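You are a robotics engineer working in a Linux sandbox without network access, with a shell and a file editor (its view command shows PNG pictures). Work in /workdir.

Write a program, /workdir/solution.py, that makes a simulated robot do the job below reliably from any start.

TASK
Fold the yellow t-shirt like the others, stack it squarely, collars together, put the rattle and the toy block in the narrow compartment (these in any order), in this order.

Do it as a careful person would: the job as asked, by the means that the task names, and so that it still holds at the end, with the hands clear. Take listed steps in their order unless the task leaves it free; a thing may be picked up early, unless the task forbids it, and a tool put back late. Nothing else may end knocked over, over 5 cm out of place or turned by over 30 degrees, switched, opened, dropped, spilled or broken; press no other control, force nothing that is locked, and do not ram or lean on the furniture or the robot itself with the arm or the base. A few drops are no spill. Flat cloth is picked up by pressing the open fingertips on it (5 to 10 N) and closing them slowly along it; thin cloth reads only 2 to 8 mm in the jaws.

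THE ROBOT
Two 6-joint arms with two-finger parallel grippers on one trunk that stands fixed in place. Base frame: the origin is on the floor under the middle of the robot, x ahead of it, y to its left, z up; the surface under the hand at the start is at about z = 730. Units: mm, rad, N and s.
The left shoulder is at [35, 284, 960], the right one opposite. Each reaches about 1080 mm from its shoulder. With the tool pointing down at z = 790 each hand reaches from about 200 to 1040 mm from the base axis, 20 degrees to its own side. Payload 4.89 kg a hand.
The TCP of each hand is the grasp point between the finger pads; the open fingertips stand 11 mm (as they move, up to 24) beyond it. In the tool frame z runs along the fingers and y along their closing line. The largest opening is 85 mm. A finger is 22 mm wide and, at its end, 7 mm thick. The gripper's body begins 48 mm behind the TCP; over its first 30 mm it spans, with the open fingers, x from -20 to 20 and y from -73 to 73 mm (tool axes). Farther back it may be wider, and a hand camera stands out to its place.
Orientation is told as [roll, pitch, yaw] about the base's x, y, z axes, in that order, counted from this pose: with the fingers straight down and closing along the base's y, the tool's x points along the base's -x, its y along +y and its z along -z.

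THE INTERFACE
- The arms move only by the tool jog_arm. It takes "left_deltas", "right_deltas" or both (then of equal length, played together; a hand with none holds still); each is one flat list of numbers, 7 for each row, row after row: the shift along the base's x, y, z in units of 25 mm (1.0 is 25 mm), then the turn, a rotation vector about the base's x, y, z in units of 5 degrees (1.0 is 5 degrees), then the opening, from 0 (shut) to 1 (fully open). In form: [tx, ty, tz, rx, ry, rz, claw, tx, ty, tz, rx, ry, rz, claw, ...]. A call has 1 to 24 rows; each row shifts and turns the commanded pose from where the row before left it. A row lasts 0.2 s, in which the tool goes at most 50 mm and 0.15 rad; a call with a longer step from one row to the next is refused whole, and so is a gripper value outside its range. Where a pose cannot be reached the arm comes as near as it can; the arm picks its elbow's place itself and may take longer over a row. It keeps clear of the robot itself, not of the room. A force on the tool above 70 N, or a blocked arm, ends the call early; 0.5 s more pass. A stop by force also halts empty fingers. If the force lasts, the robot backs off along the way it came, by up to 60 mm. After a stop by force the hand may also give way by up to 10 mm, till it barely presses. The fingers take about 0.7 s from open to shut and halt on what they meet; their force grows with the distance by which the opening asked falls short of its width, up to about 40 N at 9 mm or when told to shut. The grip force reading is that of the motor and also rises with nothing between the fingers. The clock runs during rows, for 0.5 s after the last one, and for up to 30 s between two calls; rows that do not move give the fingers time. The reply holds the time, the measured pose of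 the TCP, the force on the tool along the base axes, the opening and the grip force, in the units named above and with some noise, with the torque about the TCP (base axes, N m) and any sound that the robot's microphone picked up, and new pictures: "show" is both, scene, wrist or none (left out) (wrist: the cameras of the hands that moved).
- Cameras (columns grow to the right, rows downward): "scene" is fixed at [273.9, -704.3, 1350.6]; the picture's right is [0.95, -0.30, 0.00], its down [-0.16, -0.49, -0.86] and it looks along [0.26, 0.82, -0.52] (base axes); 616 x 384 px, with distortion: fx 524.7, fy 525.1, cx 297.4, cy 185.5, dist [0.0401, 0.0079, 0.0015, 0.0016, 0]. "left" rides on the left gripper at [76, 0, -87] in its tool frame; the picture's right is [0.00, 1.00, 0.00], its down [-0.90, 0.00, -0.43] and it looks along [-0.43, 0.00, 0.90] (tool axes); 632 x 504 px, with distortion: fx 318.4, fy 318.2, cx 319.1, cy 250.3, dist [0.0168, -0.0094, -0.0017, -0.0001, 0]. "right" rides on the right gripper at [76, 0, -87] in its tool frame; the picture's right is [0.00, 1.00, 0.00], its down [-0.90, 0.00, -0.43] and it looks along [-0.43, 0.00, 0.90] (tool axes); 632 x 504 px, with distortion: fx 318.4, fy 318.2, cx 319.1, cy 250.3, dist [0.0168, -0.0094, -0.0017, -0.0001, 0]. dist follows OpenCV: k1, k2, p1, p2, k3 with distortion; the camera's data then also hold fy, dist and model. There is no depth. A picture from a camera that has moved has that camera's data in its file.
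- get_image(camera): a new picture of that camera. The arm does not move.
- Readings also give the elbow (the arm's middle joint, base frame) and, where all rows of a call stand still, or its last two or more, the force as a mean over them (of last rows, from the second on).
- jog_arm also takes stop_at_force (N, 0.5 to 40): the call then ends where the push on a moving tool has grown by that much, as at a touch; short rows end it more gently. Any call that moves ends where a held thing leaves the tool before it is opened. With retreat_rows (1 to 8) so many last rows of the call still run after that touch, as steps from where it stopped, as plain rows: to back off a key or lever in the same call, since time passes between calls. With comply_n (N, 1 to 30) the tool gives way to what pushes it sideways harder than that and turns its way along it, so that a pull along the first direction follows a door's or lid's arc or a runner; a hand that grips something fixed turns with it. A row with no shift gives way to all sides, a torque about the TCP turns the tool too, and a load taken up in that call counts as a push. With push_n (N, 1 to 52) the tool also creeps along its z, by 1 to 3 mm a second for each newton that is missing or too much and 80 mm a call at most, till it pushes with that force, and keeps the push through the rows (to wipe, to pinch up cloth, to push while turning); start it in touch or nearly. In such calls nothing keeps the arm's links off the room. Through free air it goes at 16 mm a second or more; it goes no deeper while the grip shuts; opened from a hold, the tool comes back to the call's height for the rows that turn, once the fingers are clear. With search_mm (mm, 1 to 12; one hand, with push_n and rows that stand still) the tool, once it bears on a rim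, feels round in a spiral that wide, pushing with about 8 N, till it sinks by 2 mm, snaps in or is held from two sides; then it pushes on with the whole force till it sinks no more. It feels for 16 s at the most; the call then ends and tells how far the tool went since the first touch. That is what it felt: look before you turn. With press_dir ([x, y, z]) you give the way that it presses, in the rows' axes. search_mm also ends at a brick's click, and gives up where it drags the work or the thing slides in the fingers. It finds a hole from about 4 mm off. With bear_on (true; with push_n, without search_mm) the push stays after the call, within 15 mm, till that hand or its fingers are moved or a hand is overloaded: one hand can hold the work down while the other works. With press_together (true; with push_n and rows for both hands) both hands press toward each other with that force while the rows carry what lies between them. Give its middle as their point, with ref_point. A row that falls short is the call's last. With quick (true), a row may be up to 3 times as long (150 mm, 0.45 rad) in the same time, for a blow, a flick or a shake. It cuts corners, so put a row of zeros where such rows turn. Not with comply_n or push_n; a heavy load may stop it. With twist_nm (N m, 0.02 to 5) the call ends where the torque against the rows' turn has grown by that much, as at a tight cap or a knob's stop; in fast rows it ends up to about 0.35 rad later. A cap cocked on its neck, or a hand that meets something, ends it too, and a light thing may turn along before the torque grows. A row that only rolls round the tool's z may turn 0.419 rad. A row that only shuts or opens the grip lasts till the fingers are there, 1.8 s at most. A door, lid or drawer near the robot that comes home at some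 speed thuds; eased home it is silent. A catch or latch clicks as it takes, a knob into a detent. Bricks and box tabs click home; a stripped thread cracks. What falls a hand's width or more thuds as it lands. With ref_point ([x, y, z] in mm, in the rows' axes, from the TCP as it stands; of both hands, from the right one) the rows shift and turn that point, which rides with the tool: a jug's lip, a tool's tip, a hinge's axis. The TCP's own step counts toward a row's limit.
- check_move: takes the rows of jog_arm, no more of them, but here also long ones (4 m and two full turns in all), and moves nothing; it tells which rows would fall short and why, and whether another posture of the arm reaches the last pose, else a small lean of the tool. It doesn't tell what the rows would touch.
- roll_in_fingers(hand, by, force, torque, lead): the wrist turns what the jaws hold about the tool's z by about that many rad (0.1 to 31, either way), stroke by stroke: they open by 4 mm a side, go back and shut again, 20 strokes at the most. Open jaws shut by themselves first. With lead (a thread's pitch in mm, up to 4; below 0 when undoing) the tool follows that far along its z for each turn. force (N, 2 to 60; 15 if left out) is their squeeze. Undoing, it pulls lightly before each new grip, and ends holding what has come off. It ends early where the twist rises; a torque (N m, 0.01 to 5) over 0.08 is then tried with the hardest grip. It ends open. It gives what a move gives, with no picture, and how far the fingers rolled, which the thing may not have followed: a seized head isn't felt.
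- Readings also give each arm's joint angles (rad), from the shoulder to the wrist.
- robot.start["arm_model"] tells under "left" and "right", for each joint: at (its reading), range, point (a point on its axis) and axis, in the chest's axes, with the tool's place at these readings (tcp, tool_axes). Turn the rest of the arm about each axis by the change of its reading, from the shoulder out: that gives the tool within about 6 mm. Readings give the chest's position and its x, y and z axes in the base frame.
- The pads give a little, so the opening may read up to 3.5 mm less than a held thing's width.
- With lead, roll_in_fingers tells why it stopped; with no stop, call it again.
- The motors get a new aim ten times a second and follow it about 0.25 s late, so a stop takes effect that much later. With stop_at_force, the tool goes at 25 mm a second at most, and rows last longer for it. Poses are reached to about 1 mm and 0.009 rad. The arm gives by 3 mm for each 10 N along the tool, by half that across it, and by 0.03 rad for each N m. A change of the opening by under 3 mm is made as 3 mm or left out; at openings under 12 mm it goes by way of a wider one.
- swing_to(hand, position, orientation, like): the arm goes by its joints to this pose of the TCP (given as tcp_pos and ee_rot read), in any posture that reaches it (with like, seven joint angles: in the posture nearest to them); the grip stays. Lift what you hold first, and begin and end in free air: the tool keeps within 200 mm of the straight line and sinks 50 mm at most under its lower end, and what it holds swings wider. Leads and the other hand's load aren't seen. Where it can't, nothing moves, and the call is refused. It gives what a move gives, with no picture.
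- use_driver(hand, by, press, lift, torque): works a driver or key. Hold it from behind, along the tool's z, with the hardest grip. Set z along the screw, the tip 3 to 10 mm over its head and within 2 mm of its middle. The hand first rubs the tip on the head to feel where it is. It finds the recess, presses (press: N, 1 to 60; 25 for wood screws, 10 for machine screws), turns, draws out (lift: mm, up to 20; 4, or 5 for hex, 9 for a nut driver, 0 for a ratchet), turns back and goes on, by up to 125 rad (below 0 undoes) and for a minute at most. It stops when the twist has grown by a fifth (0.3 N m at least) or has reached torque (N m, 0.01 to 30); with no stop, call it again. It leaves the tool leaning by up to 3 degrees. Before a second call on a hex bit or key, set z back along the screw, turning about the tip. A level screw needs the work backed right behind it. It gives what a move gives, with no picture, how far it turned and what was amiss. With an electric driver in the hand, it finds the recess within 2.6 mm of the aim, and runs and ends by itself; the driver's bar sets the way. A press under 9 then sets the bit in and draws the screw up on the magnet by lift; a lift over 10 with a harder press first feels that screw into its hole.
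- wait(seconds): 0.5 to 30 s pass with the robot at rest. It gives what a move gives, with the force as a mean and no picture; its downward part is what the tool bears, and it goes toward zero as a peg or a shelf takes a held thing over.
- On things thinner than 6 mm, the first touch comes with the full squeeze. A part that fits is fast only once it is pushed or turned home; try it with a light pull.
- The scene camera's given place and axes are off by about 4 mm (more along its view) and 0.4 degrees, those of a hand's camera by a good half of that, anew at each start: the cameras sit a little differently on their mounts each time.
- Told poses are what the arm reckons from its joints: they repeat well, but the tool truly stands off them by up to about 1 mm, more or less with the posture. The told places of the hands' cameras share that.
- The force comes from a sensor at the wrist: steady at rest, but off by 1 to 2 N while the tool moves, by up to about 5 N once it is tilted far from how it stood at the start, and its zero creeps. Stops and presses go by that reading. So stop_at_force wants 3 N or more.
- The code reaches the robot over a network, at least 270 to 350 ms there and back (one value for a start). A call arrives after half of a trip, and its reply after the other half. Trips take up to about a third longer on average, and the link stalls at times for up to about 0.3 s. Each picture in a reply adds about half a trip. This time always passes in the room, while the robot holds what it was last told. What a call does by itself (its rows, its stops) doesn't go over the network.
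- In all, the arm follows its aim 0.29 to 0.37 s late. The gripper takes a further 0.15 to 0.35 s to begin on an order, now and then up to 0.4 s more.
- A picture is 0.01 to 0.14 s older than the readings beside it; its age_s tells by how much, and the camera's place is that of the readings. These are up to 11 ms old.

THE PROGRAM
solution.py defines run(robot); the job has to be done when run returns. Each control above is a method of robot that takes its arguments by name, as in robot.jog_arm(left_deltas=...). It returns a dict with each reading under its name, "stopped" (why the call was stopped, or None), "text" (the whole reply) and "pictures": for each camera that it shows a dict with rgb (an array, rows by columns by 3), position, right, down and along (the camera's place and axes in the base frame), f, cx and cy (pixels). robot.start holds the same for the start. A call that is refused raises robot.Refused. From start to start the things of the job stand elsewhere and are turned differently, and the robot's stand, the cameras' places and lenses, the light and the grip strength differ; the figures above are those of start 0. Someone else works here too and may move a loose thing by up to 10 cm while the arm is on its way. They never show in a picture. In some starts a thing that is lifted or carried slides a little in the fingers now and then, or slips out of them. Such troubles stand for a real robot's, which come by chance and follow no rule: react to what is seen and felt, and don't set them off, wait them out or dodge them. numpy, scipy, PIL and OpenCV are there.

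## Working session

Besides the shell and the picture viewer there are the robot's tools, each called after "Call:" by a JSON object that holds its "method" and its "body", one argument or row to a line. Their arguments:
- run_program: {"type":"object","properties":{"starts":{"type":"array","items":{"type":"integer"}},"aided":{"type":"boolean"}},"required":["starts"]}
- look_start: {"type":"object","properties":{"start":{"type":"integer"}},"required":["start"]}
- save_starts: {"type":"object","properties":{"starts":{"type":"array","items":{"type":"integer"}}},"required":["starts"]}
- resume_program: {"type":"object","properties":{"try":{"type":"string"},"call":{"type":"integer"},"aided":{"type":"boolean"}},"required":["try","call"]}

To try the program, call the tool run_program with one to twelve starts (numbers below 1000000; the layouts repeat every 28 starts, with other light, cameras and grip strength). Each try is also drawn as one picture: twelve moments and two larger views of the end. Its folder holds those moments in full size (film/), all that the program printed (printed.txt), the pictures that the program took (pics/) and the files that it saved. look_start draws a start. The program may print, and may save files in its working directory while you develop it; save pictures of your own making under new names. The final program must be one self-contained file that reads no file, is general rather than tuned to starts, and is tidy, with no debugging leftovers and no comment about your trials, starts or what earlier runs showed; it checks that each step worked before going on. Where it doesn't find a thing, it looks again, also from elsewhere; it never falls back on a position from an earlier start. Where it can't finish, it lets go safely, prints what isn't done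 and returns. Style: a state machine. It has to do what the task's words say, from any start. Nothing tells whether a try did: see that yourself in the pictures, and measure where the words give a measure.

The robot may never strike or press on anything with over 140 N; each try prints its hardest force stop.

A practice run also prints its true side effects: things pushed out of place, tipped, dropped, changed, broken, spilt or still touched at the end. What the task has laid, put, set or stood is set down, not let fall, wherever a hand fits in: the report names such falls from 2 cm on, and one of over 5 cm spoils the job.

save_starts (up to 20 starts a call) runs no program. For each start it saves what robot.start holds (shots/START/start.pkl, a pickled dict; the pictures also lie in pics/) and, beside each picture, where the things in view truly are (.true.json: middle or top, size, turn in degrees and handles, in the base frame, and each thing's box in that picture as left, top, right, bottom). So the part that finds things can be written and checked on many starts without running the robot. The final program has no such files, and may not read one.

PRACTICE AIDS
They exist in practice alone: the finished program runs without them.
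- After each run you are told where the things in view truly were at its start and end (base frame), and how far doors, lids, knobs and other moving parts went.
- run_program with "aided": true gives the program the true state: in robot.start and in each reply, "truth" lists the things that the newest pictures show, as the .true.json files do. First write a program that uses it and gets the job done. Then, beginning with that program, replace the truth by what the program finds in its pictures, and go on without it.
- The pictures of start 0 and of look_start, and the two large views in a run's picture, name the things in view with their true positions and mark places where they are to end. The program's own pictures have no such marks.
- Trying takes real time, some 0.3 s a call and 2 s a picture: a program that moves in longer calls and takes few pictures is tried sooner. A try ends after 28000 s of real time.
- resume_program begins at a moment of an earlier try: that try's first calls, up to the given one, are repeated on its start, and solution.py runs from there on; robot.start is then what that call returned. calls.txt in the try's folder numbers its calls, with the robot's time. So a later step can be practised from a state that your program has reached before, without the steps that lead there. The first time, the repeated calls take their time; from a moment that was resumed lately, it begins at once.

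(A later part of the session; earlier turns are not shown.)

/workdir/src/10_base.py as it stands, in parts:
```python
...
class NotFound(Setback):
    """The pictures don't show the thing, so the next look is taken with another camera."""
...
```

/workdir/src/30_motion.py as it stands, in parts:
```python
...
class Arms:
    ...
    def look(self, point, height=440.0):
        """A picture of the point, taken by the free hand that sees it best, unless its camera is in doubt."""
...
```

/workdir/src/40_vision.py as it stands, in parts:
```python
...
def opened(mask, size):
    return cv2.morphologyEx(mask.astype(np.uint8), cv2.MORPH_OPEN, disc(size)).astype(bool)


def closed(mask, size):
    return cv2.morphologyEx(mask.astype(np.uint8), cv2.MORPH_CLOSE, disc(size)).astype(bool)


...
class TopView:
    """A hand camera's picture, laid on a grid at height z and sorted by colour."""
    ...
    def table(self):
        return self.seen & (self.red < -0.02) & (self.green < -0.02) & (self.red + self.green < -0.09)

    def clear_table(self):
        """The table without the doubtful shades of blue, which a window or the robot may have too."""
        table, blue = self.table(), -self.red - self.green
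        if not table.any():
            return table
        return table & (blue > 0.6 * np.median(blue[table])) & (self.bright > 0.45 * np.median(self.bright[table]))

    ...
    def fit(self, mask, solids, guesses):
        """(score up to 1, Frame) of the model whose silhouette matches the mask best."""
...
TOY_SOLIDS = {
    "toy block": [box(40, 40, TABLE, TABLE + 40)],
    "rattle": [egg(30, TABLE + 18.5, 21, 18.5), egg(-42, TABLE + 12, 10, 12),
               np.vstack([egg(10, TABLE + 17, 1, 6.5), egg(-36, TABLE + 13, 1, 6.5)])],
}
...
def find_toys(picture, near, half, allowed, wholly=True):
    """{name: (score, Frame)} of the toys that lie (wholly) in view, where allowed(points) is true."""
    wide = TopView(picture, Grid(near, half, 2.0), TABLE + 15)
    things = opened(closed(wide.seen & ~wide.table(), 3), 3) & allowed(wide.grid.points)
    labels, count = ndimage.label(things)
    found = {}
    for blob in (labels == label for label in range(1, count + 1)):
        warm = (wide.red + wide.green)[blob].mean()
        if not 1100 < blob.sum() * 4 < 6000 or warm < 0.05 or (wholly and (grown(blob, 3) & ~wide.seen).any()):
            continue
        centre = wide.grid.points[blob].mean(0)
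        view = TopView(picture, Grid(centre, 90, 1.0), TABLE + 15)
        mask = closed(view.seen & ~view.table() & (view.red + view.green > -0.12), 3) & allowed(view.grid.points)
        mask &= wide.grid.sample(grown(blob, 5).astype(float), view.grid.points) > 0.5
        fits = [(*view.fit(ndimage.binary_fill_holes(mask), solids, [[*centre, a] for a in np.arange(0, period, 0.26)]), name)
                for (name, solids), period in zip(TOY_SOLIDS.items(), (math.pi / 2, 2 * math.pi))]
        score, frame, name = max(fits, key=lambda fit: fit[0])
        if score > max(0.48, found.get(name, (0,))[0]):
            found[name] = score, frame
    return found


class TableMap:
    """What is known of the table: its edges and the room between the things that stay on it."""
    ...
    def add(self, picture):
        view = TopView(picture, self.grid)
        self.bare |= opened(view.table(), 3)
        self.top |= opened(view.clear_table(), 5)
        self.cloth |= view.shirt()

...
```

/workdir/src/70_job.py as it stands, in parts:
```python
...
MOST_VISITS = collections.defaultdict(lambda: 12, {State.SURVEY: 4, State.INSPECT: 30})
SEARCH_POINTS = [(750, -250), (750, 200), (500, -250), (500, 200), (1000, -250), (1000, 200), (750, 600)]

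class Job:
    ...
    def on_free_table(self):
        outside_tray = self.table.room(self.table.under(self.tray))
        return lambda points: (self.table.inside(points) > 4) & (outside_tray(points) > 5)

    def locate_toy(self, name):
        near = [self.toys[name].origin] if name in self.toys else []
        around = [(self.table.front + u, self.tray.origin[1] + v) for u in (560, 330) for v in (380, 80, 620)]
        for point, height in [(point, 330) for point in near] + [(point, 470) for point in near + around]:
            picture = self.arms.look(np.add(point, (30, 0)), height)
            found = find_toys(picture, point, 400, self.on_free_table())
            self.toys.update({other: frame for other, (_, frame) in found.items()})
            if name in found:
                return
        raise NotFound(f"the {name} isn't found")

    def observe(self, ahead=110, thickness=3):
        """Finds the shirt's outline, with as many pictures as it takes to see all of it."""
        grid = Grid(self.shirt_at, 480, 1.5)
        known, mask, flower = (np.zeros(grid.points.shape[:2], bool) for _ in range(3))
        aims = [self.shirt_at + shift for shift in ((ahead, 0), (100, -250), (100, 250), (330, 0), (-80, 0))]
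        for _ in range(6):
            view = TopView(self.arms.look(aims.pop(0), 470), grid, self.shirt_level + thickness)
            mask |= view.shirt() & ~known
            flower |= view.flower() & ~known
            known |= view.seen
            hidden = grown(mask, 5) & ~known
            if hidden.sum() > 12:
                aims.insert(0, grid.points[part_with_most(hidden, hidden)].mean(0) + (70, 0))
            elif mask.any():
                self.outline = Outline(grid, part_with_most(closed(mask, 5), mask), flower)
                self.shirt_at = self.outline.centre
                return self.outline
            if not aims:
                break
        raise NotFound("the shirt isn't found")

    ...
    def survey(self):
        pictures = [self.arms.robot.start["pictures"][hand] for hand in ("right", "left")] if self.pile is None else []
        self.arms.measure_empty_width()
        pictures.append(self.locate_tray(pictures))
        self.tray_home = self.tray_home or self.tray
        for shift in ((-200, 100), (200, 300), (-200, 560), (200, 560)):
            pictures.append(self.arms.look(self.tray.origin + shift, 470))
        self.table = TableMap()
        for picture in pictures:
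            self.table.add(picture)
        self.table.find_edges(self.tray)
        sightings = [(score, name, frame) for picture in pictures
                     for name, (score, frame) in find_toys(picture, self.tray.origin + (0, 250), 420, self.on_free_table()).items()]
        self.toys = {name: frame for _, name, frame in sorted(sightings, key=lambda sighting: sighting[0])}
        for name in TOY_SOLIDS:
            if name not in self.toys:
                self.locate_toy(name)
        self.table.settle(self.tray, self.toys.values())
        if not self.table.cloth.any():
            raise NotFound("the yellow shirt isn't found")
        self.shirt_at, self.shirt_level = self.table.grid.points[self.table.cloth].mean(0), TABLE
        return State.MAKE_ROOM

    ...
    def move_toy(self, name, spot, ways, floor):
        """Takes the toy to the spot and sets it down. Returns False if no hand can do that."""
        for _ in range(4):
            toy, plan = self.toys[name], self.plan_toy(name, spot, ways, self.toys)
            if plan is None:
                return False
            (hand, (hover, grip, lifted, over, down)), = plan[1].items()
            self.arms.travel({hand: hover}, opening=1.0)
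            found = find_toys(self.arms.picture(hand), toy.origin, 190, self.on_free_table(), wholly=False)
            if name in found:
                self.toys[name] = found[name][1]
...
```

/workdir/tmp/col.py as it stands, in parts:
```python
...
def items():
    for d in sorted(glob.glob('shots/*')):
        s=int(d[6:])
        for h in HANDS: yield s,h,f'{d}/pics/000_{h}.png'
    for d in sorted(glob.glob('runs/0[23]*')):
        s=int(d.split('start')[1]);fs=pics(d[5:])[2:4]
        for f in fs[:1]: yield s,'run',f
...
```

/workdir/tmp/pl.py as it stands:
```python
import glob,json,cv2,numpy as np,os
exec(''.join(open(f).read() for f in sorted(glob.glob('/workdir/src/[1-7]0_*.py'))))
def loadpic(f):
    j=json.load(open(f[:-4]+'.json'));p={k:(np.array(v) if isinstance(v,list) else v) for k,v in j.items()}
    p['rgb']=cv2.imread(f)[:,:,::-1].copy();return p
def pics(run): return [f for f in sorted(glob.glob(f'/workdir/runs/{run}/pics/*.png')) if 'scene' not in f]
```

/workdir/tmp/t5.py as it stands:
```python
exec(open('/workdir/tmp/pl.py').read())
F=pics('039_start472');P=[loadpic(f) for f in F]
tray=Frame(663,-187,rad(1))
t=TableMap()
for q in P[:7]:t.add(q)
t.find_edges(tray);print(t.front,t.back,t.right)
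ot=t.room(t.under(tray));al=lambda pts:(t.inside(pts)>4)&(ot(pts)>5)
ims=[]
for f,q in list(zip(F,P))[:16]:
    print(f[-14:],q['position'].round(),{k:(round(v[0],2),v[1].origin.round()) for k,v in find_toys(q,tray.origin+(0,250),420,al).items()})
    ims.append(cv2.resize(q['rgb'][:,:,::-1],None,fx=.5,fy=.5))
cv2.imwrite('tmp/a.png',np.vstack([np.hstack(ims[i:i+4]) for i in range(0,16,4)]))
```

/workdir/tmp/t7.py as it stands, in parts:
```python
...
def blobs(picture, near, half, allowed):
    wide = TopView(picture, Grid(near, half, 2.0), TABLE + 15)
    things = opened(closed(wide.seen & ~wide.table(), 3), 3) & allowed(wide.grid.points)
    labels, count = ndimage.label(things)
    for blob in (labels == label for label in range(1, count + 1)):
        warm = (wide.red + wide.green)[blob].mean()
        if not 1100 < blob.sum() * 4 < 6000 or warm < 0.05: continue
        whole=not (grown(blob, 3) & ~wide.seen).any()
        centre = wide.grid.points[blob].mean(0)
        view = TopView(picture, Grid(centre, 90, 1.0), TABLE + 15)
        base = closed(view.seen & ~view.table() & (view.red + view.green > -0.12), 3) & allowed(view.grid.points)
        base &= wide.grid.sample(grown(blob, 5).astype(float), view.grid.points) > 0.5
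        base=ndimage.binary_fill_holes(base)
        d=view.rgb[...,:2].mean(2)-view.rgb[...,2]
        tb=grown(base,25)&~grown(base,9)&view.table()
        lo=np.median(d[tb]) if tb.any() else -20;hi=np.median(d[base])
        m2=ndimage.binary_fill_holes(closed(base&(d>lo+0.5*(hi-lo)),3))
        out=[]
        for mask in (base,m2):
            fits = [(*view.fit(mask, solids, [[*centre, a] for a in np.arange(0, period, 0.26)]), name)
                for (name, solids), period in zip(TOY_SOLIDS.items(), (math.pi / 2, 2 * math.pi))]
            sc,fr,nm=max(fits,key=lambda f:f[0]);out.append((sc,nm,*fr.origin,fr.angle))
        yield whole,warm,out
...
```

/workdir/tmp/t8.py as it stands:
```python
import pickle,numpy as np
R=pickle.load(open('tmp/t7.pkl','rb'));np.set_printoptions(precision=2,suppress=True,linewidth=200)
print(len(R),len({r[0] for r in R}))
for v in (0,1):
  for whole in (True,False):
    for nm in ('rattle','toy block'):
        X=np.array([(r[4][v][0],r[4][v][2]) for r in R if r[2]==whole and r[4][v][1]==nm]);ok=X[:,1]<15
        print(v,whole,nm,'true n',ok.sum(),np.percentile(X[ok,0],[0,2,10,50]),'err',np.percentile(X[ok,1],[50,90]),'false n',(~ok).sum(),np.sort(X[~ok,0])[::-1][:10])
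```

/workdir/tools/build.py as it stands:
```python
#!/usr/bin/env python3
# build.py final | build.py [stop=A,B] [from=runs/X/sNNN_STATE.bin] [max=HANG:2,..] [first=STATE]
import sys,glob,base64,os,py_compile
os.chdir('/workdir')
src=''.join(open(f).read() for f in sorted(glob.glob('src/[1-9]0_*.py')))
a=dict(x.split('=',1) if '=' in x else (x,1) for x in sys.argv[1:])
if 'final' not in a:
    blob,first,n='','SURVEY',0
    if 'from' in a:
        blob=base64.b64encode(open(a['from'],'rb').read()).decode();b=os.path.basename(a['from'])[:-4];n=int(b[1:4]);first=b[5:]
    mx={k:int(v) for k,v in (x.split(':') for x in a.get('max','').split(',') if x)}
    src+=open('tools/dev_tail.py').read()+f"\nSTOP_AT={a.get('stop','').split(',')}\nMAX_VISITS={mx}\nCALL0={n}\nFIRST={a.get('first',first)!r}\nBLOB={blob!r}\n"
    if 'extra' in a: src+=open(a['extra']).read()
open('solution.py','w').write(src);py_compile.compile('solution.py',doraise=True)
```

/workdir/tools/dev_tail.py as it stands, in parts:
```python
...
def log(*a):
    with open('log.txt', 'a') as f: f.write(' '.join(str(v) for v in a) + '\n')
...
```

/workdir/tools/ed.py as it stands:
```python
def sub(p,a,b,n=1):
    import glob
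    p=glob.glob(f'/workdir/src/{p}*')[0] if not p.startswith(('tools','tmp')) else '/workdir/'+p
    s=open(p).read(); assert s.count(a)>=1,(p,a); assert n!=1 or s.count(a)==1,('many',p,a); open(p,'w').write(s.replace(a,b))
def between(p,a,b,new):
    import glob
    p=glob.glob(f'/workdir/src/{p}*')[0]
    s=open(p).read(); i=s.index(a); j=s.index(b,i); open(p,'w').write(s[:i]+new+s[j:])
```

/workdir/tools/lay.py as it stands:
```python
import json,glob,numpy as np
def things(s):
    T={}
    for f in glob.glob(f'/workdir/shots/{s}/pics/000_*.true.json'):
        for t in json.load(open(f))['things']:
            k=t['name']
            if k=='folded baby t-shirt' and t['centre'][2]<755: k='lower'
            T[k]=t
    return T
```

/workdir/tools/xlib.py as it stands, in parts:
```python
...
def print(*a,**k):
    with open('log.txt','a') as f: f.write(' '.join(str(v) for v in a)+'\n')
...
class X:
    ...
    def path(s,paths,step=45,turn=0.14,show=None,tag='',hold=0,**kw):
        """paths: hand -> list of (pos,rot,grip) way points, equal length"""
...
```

```bash
cd /workdir && python3 - <<'E'
s=open('tmp/t7.py').read()
s=s.replace("for mask in (base,m2):","for mask in [ndimage.binary_fill_holes(closed(base&m,3)) for m in (view.green>-0.02,view.green>0.02,d>lo+0.3*(hi-lo),view.red+2*view.green>0.0)]:")
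open('tmp/t7.py','w').write(s)
s=open('tmp/t8.py').read().replace("(0,1)","range(4)")
open('tmp/t8.py','w').write(s)
E
OMP_NUM_THREADS=1 python3 tmp/t7.py; python3 tmp/t8.py
```

```text
804 57
0 True rattle true n 199 [0.56 0.57 0.64 0.73] err [3.24 6.08] false n 9 [-0.4  -0.41 -0.44 -0.54 -0.62 -0.64 -0.71 -0.75 -0.76]
0 True toy block true n 198 [0.38 0.69 0.8  0.87] err [2.61 5.37] false n 21 [0.38 0.35 0.34 0.28 0.28 0.27 0.27 0.26 0.25 0.08]
0 False rattle true n 87 [0.16 0.17 0.22 0.62] err [3.82 7.95] false n 125 [0.52 0.52 0.51 0.5  0.49 0.49 0.48 0.47 0.47 0.46]
0 False toy block true n 62 [0.26 0.32 0.4  0.67] err [4.36 7.  ] false n 103 [0.58 0.58 0.57 0.55 0.55 0.55 0.54 0.54 0.53 0.5 ]
1 True rattle true n 199 [0.65 0.66 0.71 0.78] err [3.38 6.29] false n 8 [-0.45 -0.58 -0.65 -0.66 -0.69 -0.73 -0.78 -0.79]
1 True toy block true n 198 [-0.19  0.57  0.7   0.82] err [2.57 5.42] false n 22 [0.38 0.35 0.32 0.27 0.27 0.26 0.25 0.25 0.16 0.16]
1 False rattle true n 86 [0.11 0.14 0.2  0.64] err [4.09 8.45] false n 129 [0.52 0.51 0.51 0.49 0.49 0.48 0.47 0.46 0.46 0.45]
1 False toy block true n 60 [0.24 0.29 0.38 0.59] err [3.98 7.96] false n 102 [0.57 0.56 0.55 0.55 0.55 0.54 0.53 0.53 0.51 0.5 ]
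2 True rattle true n 199 [0.48 0.49 0.56 0.65] err [3.2  6.05] false n 9 [ 0.11 -0.34 -0.42 -0.49 -0.56 -0.6  -0.68 -0.71 -0.71]
2 True toy block true n 198 [0.63 0.77 0.82 0.9 ] err [2.58 5.31] false n 21 [0.38 0.35 0.35 0.34 0.34 0.32 0.28 0.28 0.27 0.26]
2 False rattle true n 89 [0.08 0.19 0.24 0.59] err [4.24 8.56] false n 124 [0.52 0.52 0.51 0.49 0.49 0.49 0.49 0.49 0.48 0.47]
2 False toy block true n 64 [0.26 0.33 0.41 0.66] err [3.78 8.02] false n 100 [0.59 0.59 0.59 0.59 0.58 0.56 0.55 0.55 0.54 0.52]
3 True rattle true n 199 [0.6  0.62 0.65 0.74] err [3.28 6.14] false n 9 [-0.4  -0.41 -0.46 -0.55 -0.62 -0.63 -0.72 -0.75 -0.76]
3 True toy block true n 198 [0.25 0.65 0.73 0.86] err [2.63 5.17] false n 21 [0.39 0.37 0.35 0.32 0.28 0.28 0.26 0.26 0.25 0.25]
3 False rattle true n 89 [0.15 0.17 0.22 0.62] err [4.08 8.32] false n 127 [0.53 0.51 0.51 0.49 0.49 0.48 0.48 0.48 0.47 0.46]
3 False toy block true n 61 [0.26 0.3  0.37 0.64] err [3.93 7.74] false n 100 [0.58 0.57 0.57 0.55 0.55 0.55 0.54 0.54 0.54 0.53]
```

```bash
cd /workdir && python3 - <<'E'
import sys;sys.path.insert(0,'tools')
from ed import *
sub('40','''        fits = [(*view.fit(ndimage.binary_fill_holes(mask), solids, [[*centre, a] for a in np.arange(0, period, 0.26)]), name)
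                for (name, solids), period in zip(TOY_SOLIDS.items(), (math.pi / 2, 2 * math.pi))]
''','''        shapes = (("toy block", mask, math.pi / 2), ("rattle", closed(mask & (view.green > 0.02), 3), 2 * math.pi))
        fits = [(*view.fit(ndimage.binary_fill_holes(shape), TOY_SOLIDS[name], [[*centre, a] for a in np.arange(0, period, 0.26)]), name)
                for name, shape, period in shapes]
''')
between('70','    def locate_toy(self, name):','    def observe(','''    def locate_toy(self, name):
        """Looks for the toy where it was and all round, and closely where a picture shows a part of it."""
        near = [self.toys[name].origin] if name in self.toys else []
        around = [(self.table.front + u, self.tray.origin[1] + v) for u in (560, 330) for v in (380, 80, 620)]
        looks = [(point, CLOSE) for point in near] + [(point, FAR) for point in near + around]
        while looks:
            point, height = looks.pop(0)
            picture = self.arms.look(np.add(point, (30, 0)), height)
            found = find_toys(picture, point, 400, self.on_free_table())
            self.toys.update({other: frame for other, (_, frame) in found.items()})
            if name in found:
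                return
            glimpsed = find_toys(picture, point, 400, self.on_free_table(), wholly=False)
            if name in glimpsed and height == FAR:
                looks.insert(0, (glimpsed[name][1].origin, CLOSE))
        raise NotFound(f"the {name} isn't found")

''')
sub('70','SEARCH_POINTS = ','CLOSE, FAR = 330.0, 470.0\nSEARCH_POINTS = ')
sub('70','aims.pop(0), 470)','aims.pop(0), FAR)')
sub('70','self.tray.origin + shift, 470)','self.tray.origin + shift, FAR)')
E
python3 tmp/t5.py; time python3 tmp/reg.py none dark bright; cat tmp/tp.py | head -30
```

```text
284.0 975.0 -349.06991999749664
s/000_left.png [ 501.  201. 1132.] {}
/000_right.png [ 565. -379. 1141.] {'toy block': (np.float64(0.86), array([921.,  69.]))}
/006_right.png [ 683. -198. 1166.] {}
/008_right.png [ 463.  -86. 1200.] {}
s/013_left.png [ 694.  115. 1168.] {'toy block': (np.float64(0.86), array([915.,  67.]))}
s/015_left.png [ 464.  374. 1201.] {}
s/018_left.png [ 749.  374. 1186.] {'toy block': (np.float64(0.92), array([913.,  65.]))}
s/020_left.png [ 706.  194. 1169.] {'rattle': (np.float64(0.63), array([905., -46.]))}
/024_right.png [ 706. -106. 1169.] {'rattle': (np.float64(0.64), array([908., -43.]))}
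s/028_left.png [ 760.  432. 1186.] {}
s/031_left.png [ 644.  194. 1200.] {}
/035_right.png [ 644. -106. 1199.] {}
s/039_left.png [ 644.  433. 1200.] {}
/046_right.png [ 682. -198. 1166.] {}
s/050_left.png [ 464.  -86. 1199.] {}
s/053_left.png [ 694.  116. 1168.] {'toy block': (np.float64(0.87), array([915.,  67.]))}
none 75 pile err [-2.6 -1.2  1.5] [1.6 1.7 0.4] [6.6 5.1 2.6] [(24, 'rattle', 'none'), (24, 'rattle', 'none'), (360, 'rattle', 'none'), (410, 'front', np.float64(-56.0)), (410, 'front', np.float64(-56.0)), (410, 'front', np.float64(-56.0)), (423, 'toy block', 'none'), (472, 'rattle', 'none')]
dark 75 pile err [-2.6 -1.2  1.5] [1.6 1.7 0.4] [6.6 5.1 3.2] [(24, 'rattle', 'none'), (24, 'rattle', 'none'), (360, 'rattle', 'none'), (410, 'front', np.float64(-56.0)), (410, 'front', np.float64(-56.0)), (410, 'front', np.float64(-56.0)), (423, 'toy block', 'none'), (472, 'rattle', 'none')]
bright 75 pile err [-2.6 -1.1  1.5] [1.7 1.7 0.8] [6.5 5.2 7.6] [(24, 'rattle', 'none'), (24, 'rattle', 'none'), (360, 'rattle', 'none'), (410, 'front', np.float64(-56.0)), (419, 'pile'), (410, 'front', np.float64(-56.0)), (419, 'pile'), (410, 'front', np.float64(-56.0)), (420, 'toy block', 'none'), (423, 'toy block', 'none'), (472, 'rattle', 'none')]
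import sys;sys.path.insert(0,'tools')
from lay import *
import pickle,time,glob
exec(''.join(open(f).read() for f in sorted(glob.glob('src/[1-7]0_*.py'))))
Frame.__repr__ = lambda f: '(%.0f %.0f %.0f)' % (*f.origin, math.degrees(f.angle))
def outline(poly):
    g=Grid(poly.mean(0),400,1.5);m=cv2.fillPoly(np.zeros(g.points.shape[:2],np.uint8),[g.index(poly).round().astype(np.int32)],1)>0
    return Outline(g,m,m&False)
def make(s):
    T=things(s);j=Job.__new__(Job);j.visits=collections.Counter();j.misses=0;j.toys_carried=set(TOY_SOLIDS);j.shirt_level=TABLE;hx,hy=T['baby t-shirt']['centre'][:2]
    F=188+50*round((hx-128-188)/50)
    py=T['square plate']['centre'][1] if 'square plate' in T else T['napkin']['centre'][1]-8 if 'napkin' in T else {7:890,27:890,22:540,24:540}[s]
    p=T['folded baby t-shirt'];j.pile=Frame(*p['centre'][:2],rad(p['yaw']+90))
    j.tray=j.tray_home=Frame(*T['gift tray']['centre'][:2],rad(T['gift tray']['yaw']+90)) if 'gift tray' in T else Frame(*j.pile.at(0,52),j.pile.angle)
    j.toys={n:Frame(*T[n]['centre'][:2],rad(T[n]['yaw']-90)) for n in TOY_SOLIDS}
    t=j.table=TableMap();X,Y=t.grid.points[...,0]-F,t.grid.points[...,1]-py
    t.bare=(X>0)&(X<700)&(Y>-990)&~((abs(X-125)<85)&(Y>-85))&~((X>257)&(Y>-107))&~((X>480)&(Y>-135))&~t.under(j.tray)
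    t.top=t.bare;t.cloth=np.hypot(*(t.grid.points-[hx,hy]).transpose(2,0,1))<100
    t.find_edges(j.tray);t.settle(j.tray,j.toys.values());j.F=F;j.heap=np.array([hx,hy]);j.B=np.array(T['baby t-shirt']['own_corners'][1][:2])
    return j
def c(p): return '--' if not p else '%.1f'%p[0]
def fake_move(j):
    def mv(name,spot,ways,floor):
        p=j.plan_toy(name,spot,ways,j.toys)
        if p:
            (h,ps),=p[1].items();j.o+=' %s:%s%s>%s'%(name[-5:-3],h[0],c(p),spot.round().astype(int));j.toys[name]=Frame(*spot,j.toys[name].angle+ps[3][3]-ps[2][3])
        return bool(p)
    j.move_toy=mv
    def sl(g):
        j.o+=' SLIDE%s'%(g.origin-j.tray.origin).round();j.pile=j.pile_with(g);j.tray=g
real	4m32.317s
user	4m12.209s
sys	0m25.684s
```

```bash
cd /workdir && ls -d runs/*start410; cat > tmp/t9.py <<'E'
exec(open('/workdir/tmp/pl.py').read())
import sys
r=sorted(glob.glob('runs/*start410'))[0][5:]
P=[loadpic(f) for f in pics(r)[:7]]
t=TableMap();ims=[];ms=[]
for q in P:
    t.add(q);v=TopView(q,t.grid);im=v.rgb.astype(np.uint8)[:,:,::-1].copy();im[~v.seen]=0
    m=im.copy();m[opened(v.clear_table(),5)]=(255,0,255)
    ims.append(np.vstack([im.transpose(1,0,2)[::-1,::-1],m.transpose(1,0,2)[::-1,::-1]]))
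print(open(f'runs/{r}/log.txt').read()[:400])
cv2.imwrite('tmp/a.png',np.hstack([ims[i] for i in (0,3,5)]))
E
python3 tmp/t9.py
```

```text
runs/030_start410
runs/034_start410
runs/036_start410
== SURVEY call 0 t=0 real 0
    truth [491.0, -214.0, 753.0] top 800.0 open 0.25 corners [[531.0, -317.0, 738.0], [561.0, -161.0, 732.0], [442.0, -137.0, 738.0], [385.0, -235.0, 733.0]]
    tray F(737 -300 -4) pile F(735 -352 -1) toys {'rattle': F(855 55 287), 'toy block': F(837 170 89)} edges [ 332. 1023. -468.] None
== MAKE_ROOM call 14 t=29 real 33
    tray F(737 -300 -4) pile F(735 -352 -1) to
```

View /workdir/tmp/a.png

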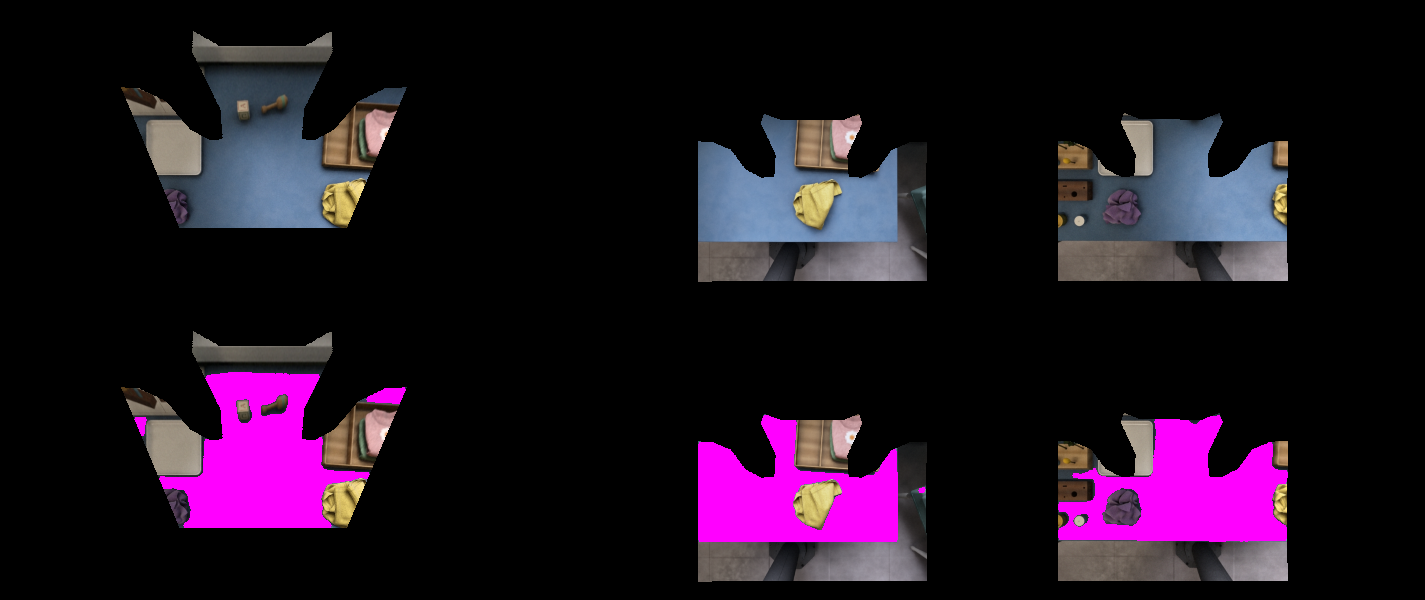

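```bash
cd /workdir && python3 tmp/tp.py 2>&1 | cut -c1-170 | tail -30; tools/build.py max=HANG:6,LAY_FLAT:6,SURVEY:4,PUT_TOYS:12,TRAIL:8,STACK:3,FOLD_SIDES:6,INSPECT:14,MAKE_ROOM:4,CHECK_STACK:4,RETURN_TRAY:5 extra=tmp/e4.py
```

```text
0 288  SLIDE[150   0] | W(28 -11 0) hang 0.1 spr 0.0 lay 0.1 sides 0.1 0.1 half 0.6 SLIDE[-150    0] stack 1.0 bl:l0.0>[651 -79] at:r0.0>[764 -95] 3s
1 488  at:l14.3>[916 330] SLIDE[175   0] | W(28 4 0) hang 0.7 spr 0.0 lay 0.9 sides 1.4 1.2 half 0.6 SLIDE[-175    0] stack 2.5 bl:l0.0>[797  -2] at:l0.2>[911   0] 5s
2 288  at:l0.0>[772  54] | W(28 44 0) hang 0.1 spr 0.0 lay 0.1 sides 0.1 0.1 half 0.6 stack 1.8 bl:l4.5>[ 648 -183] at:l0.0>[ 761 -197] 3s
3 438  SLIDE[150   0] | W(26 -86 0) hang 0.1 spr 0.0 lay 0.4 sides 2.1 0.5 half 0.6 SLIDE[-150  120] stack 2.1 SLIDE[   0 -120] bl:l0.0>[ 766 -125] at:l0.6>[ 879 -111] 3s
4 388  SLIDE[150   0] | W(28 -87 0) hang 0.2 spr 0.0 lay 0.1 sides 1.0 0.1 half 0.6 SLIDE[-150    0] stack 1.4 bl:l0.0>[722 -53] at:l0.1>[835 -42] 5s
5 438  bl:l0.0>[916 222] | W(26 69 0) hang 0.5 spr 0.0 lay 0.4 sides 0.5 1.0 half 0.6 SLIDE[-120   60] stack 1.0 SLIDE[120 -60] bl:l0.0>[ 747 -173] at:l5.8>[628 -42] at:r
6 388  | W(28 45 0) hang 0.2 spr 0.0 lay 0.1 sides 0.1 0.1 half 0.6 SLIDE[-120   60] stack 1.0 SLIDE[120 -60] bl:l0.0>[ 737 -181] at:r4.4>[664 -18] at:r0.1>[ 851 -187] 3s
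7 288  bl:l0.0>[880 366] SLIDE[150   0] | W(28 195 -10) hang 1.4 spr 0.0 lay 0.1 sides 0.1 0.1 half 0.6 SLIDE[-150    0] stack 0.1 bl:l0.0>[639 214] at:l0.1>[753 218] 6s
8 338  SLIDE[150   0] | W(26 -141 0) hang 0.1 spr 0.0 lay 0.1 sides 1.0 0.1 half 0.6 SLIDE[-150    0] stack 1.7 bl:l0.0>[ 701 -105] at:r0.0>[ 813 -127] 4s
9 238  SLIDE[120   0] | W(26 -153 0) hang 0.1 spr 0.0 lay 0.1 sides 0.1 0.1 half 0.6 SLIDE[-120    0] stack 1.5 bl:r0.0>[ 602 -211] at:r0.0>[ 716 -217] 4s
10 488  bl:l0.0>[916 246] | W(28 40 0) hang 0.7 spr 0.0 lay 0.9 sides 1.2 1.9 half 0.6 SLIDE[-120   60] stack 1.8 SLIDE[120 -60] bl:l0.8>[ 824 -189] at:r14.7>[760 -18] at
11 238  | W(26 135 0) hang 0.1 spr 0.1 lay 0.1 sides 0.1 0.1 half 0.6 stack 0.5 bl:l0.0>[594 -83] at:l0.0>[707 -72] 3s
12 338  SLIDE[175   0] | W(26 -56 0) hang 0.1 spr 0.0 lay 0.1 sides 0.1 0.1 half 0.6 SLIDE[-175    0] stack 0.7 bl:l0.0>[637 -58] at:l0.1>[750 -42] 6s
13 438  bl:l0.0>[904 222] | W(26 63 0) hang 0.5 spr 0.0 lay 0.4 sides 0.5 1.0 half 0.6 SLIDE[-120   60] stack 1.1 SLIDE[120 -60] bl:l0.1>[ 781 -160] at:r6.9>[700   6] at:
14 238  SLIDE[150   0] | W(26 4 0) hang 0.1 spr 0.0 lay 0.1 sides 0.1 0.1 half 0.6 SLIDE[-150    0] stack 0.1 bl:r0.0>[555 -58] at:l0.0>[667 -36] 4s
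15 288  SLIDE[175   0] | W(28 -126 0) hang 0.1 spr 0.0 lay 0.1 sides 0.1 0.1 half 0.6 SLIDE[-175    0] stack 0.5 bl:r0.0>[588 -83] at:r0.0>[702 -77] 5s
16 188  SLIDE[150   0] | W(28 -39 0) hang 0.1 spr 0.0 lay 0.1 sides 0.1 0.1 half 0.6 SLIDE[-150    0] stack 0.6 bl:r0.0>[556 -11] at:r0.0>[669 -27] 4s
17 188  SLIDE[150   0] | W(28 -3 0) hang 0.1 spr 0.0 lay 0.1 sides 0.1 0.1 half 0.6 SLIDE[-150    0] stack 0.6 bl:l0.0>[585   2] at:r0.0>[692 -38] 3s
18 388  | W(28 36 0) hang 0.2 spr 0.0 lay 0.1 sides 0.1 0.1 half 0.6 stack 2.2 bl:l0.0>[ 684 -187] at:l0.3>[ 797 -195] 3s
19 488  at:l0.1>[892 234] | W(28 19 0) hang 0.7 spr 0.0 lay 1.0 sides 1.2 1.8 half 0.6 SLIDE[-120   60] stack 1.9 SLIDE[120 -60] bl:l8.0>[ 828 -211] at:l8.7>[ 940 -189] 3
20 188  at:l0.0>[688  42] SLIDE[150   0] | W(28 108 0) hang 0.1 spr 0.0 lay 0.2 sides 0.1 0.6 half 0.6 SLIDE[-150    0] stack 0.6 bl:l0.0>[ 481 -102] at:r0.0>[ 595 -100] 
21 388  at:r0.0>[868  42] | W(28 11 0) hang 0.2 spr 0.0 lay 0.1 sides 0.1 0.1 half 0.6 stack 2.8 bl:l2.0>[ 694 -231] at:r0.0>[ 805 -205] 4s
22 188  at:r0.0>[664 114] SLIDE[150   0] | W(28 150 0) hang 0.1 spr 0.0 lay 0.5 sides 0.1 1.0 half 0.7 SLIDE[-150    0] stack 0.1 bl:l0.0>[492 -55] at:r0.0>[606 -59] 6s
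23 388  SLIDE[120   0] | W(28 3 0) hang 0.2 spr 0.0 lay 0.1 sides 0.1 0.1 half 0.6 SLIDE[-180  120] stack 0.4 SLIDE[  60 -120] bl:l0.0>[761 -10] at:l0.0>[875 -14] 3s
24 288  | W(28 141 0) hang 0.2 spr 0.1 lay 0.1 sides 0.1 0.1 half 0.6 stack 0.5 bl:l0.5>[592 -80] at:r0.0>[706 -76] 4s
25 388  SLIDE[150   0] | W(28 -24 0) hang 0.3 spr 0.0 lay 0.1 sides 0.1 0.1 half 0.6 SLIDE[-150    0] stack 1.0 bl:l0.0>[713   7] at:l0.1>[827  11] 4s
26 388  SLIDE[120   0] | W(28 -3 0) hang 0.2 spr 0.0 lay 0.1 sides 0.1 0.1 half 0.6 SLIDE[-180  120] stack 0.5 SLIDE[  60 -120] bl:l0.5>[738 -65] at:l0.1>[850 -43] 2s
27 288  SLIDE[150   0] | W(28 257 0) hang 2.1 spr 0.3 lay 0.2 sides 0.1 3.4 half 0.7 SLIDE[-150    0] stack 0.1 bl:l0.0>[658 335] at:l0.0>[769 307] 3s
```

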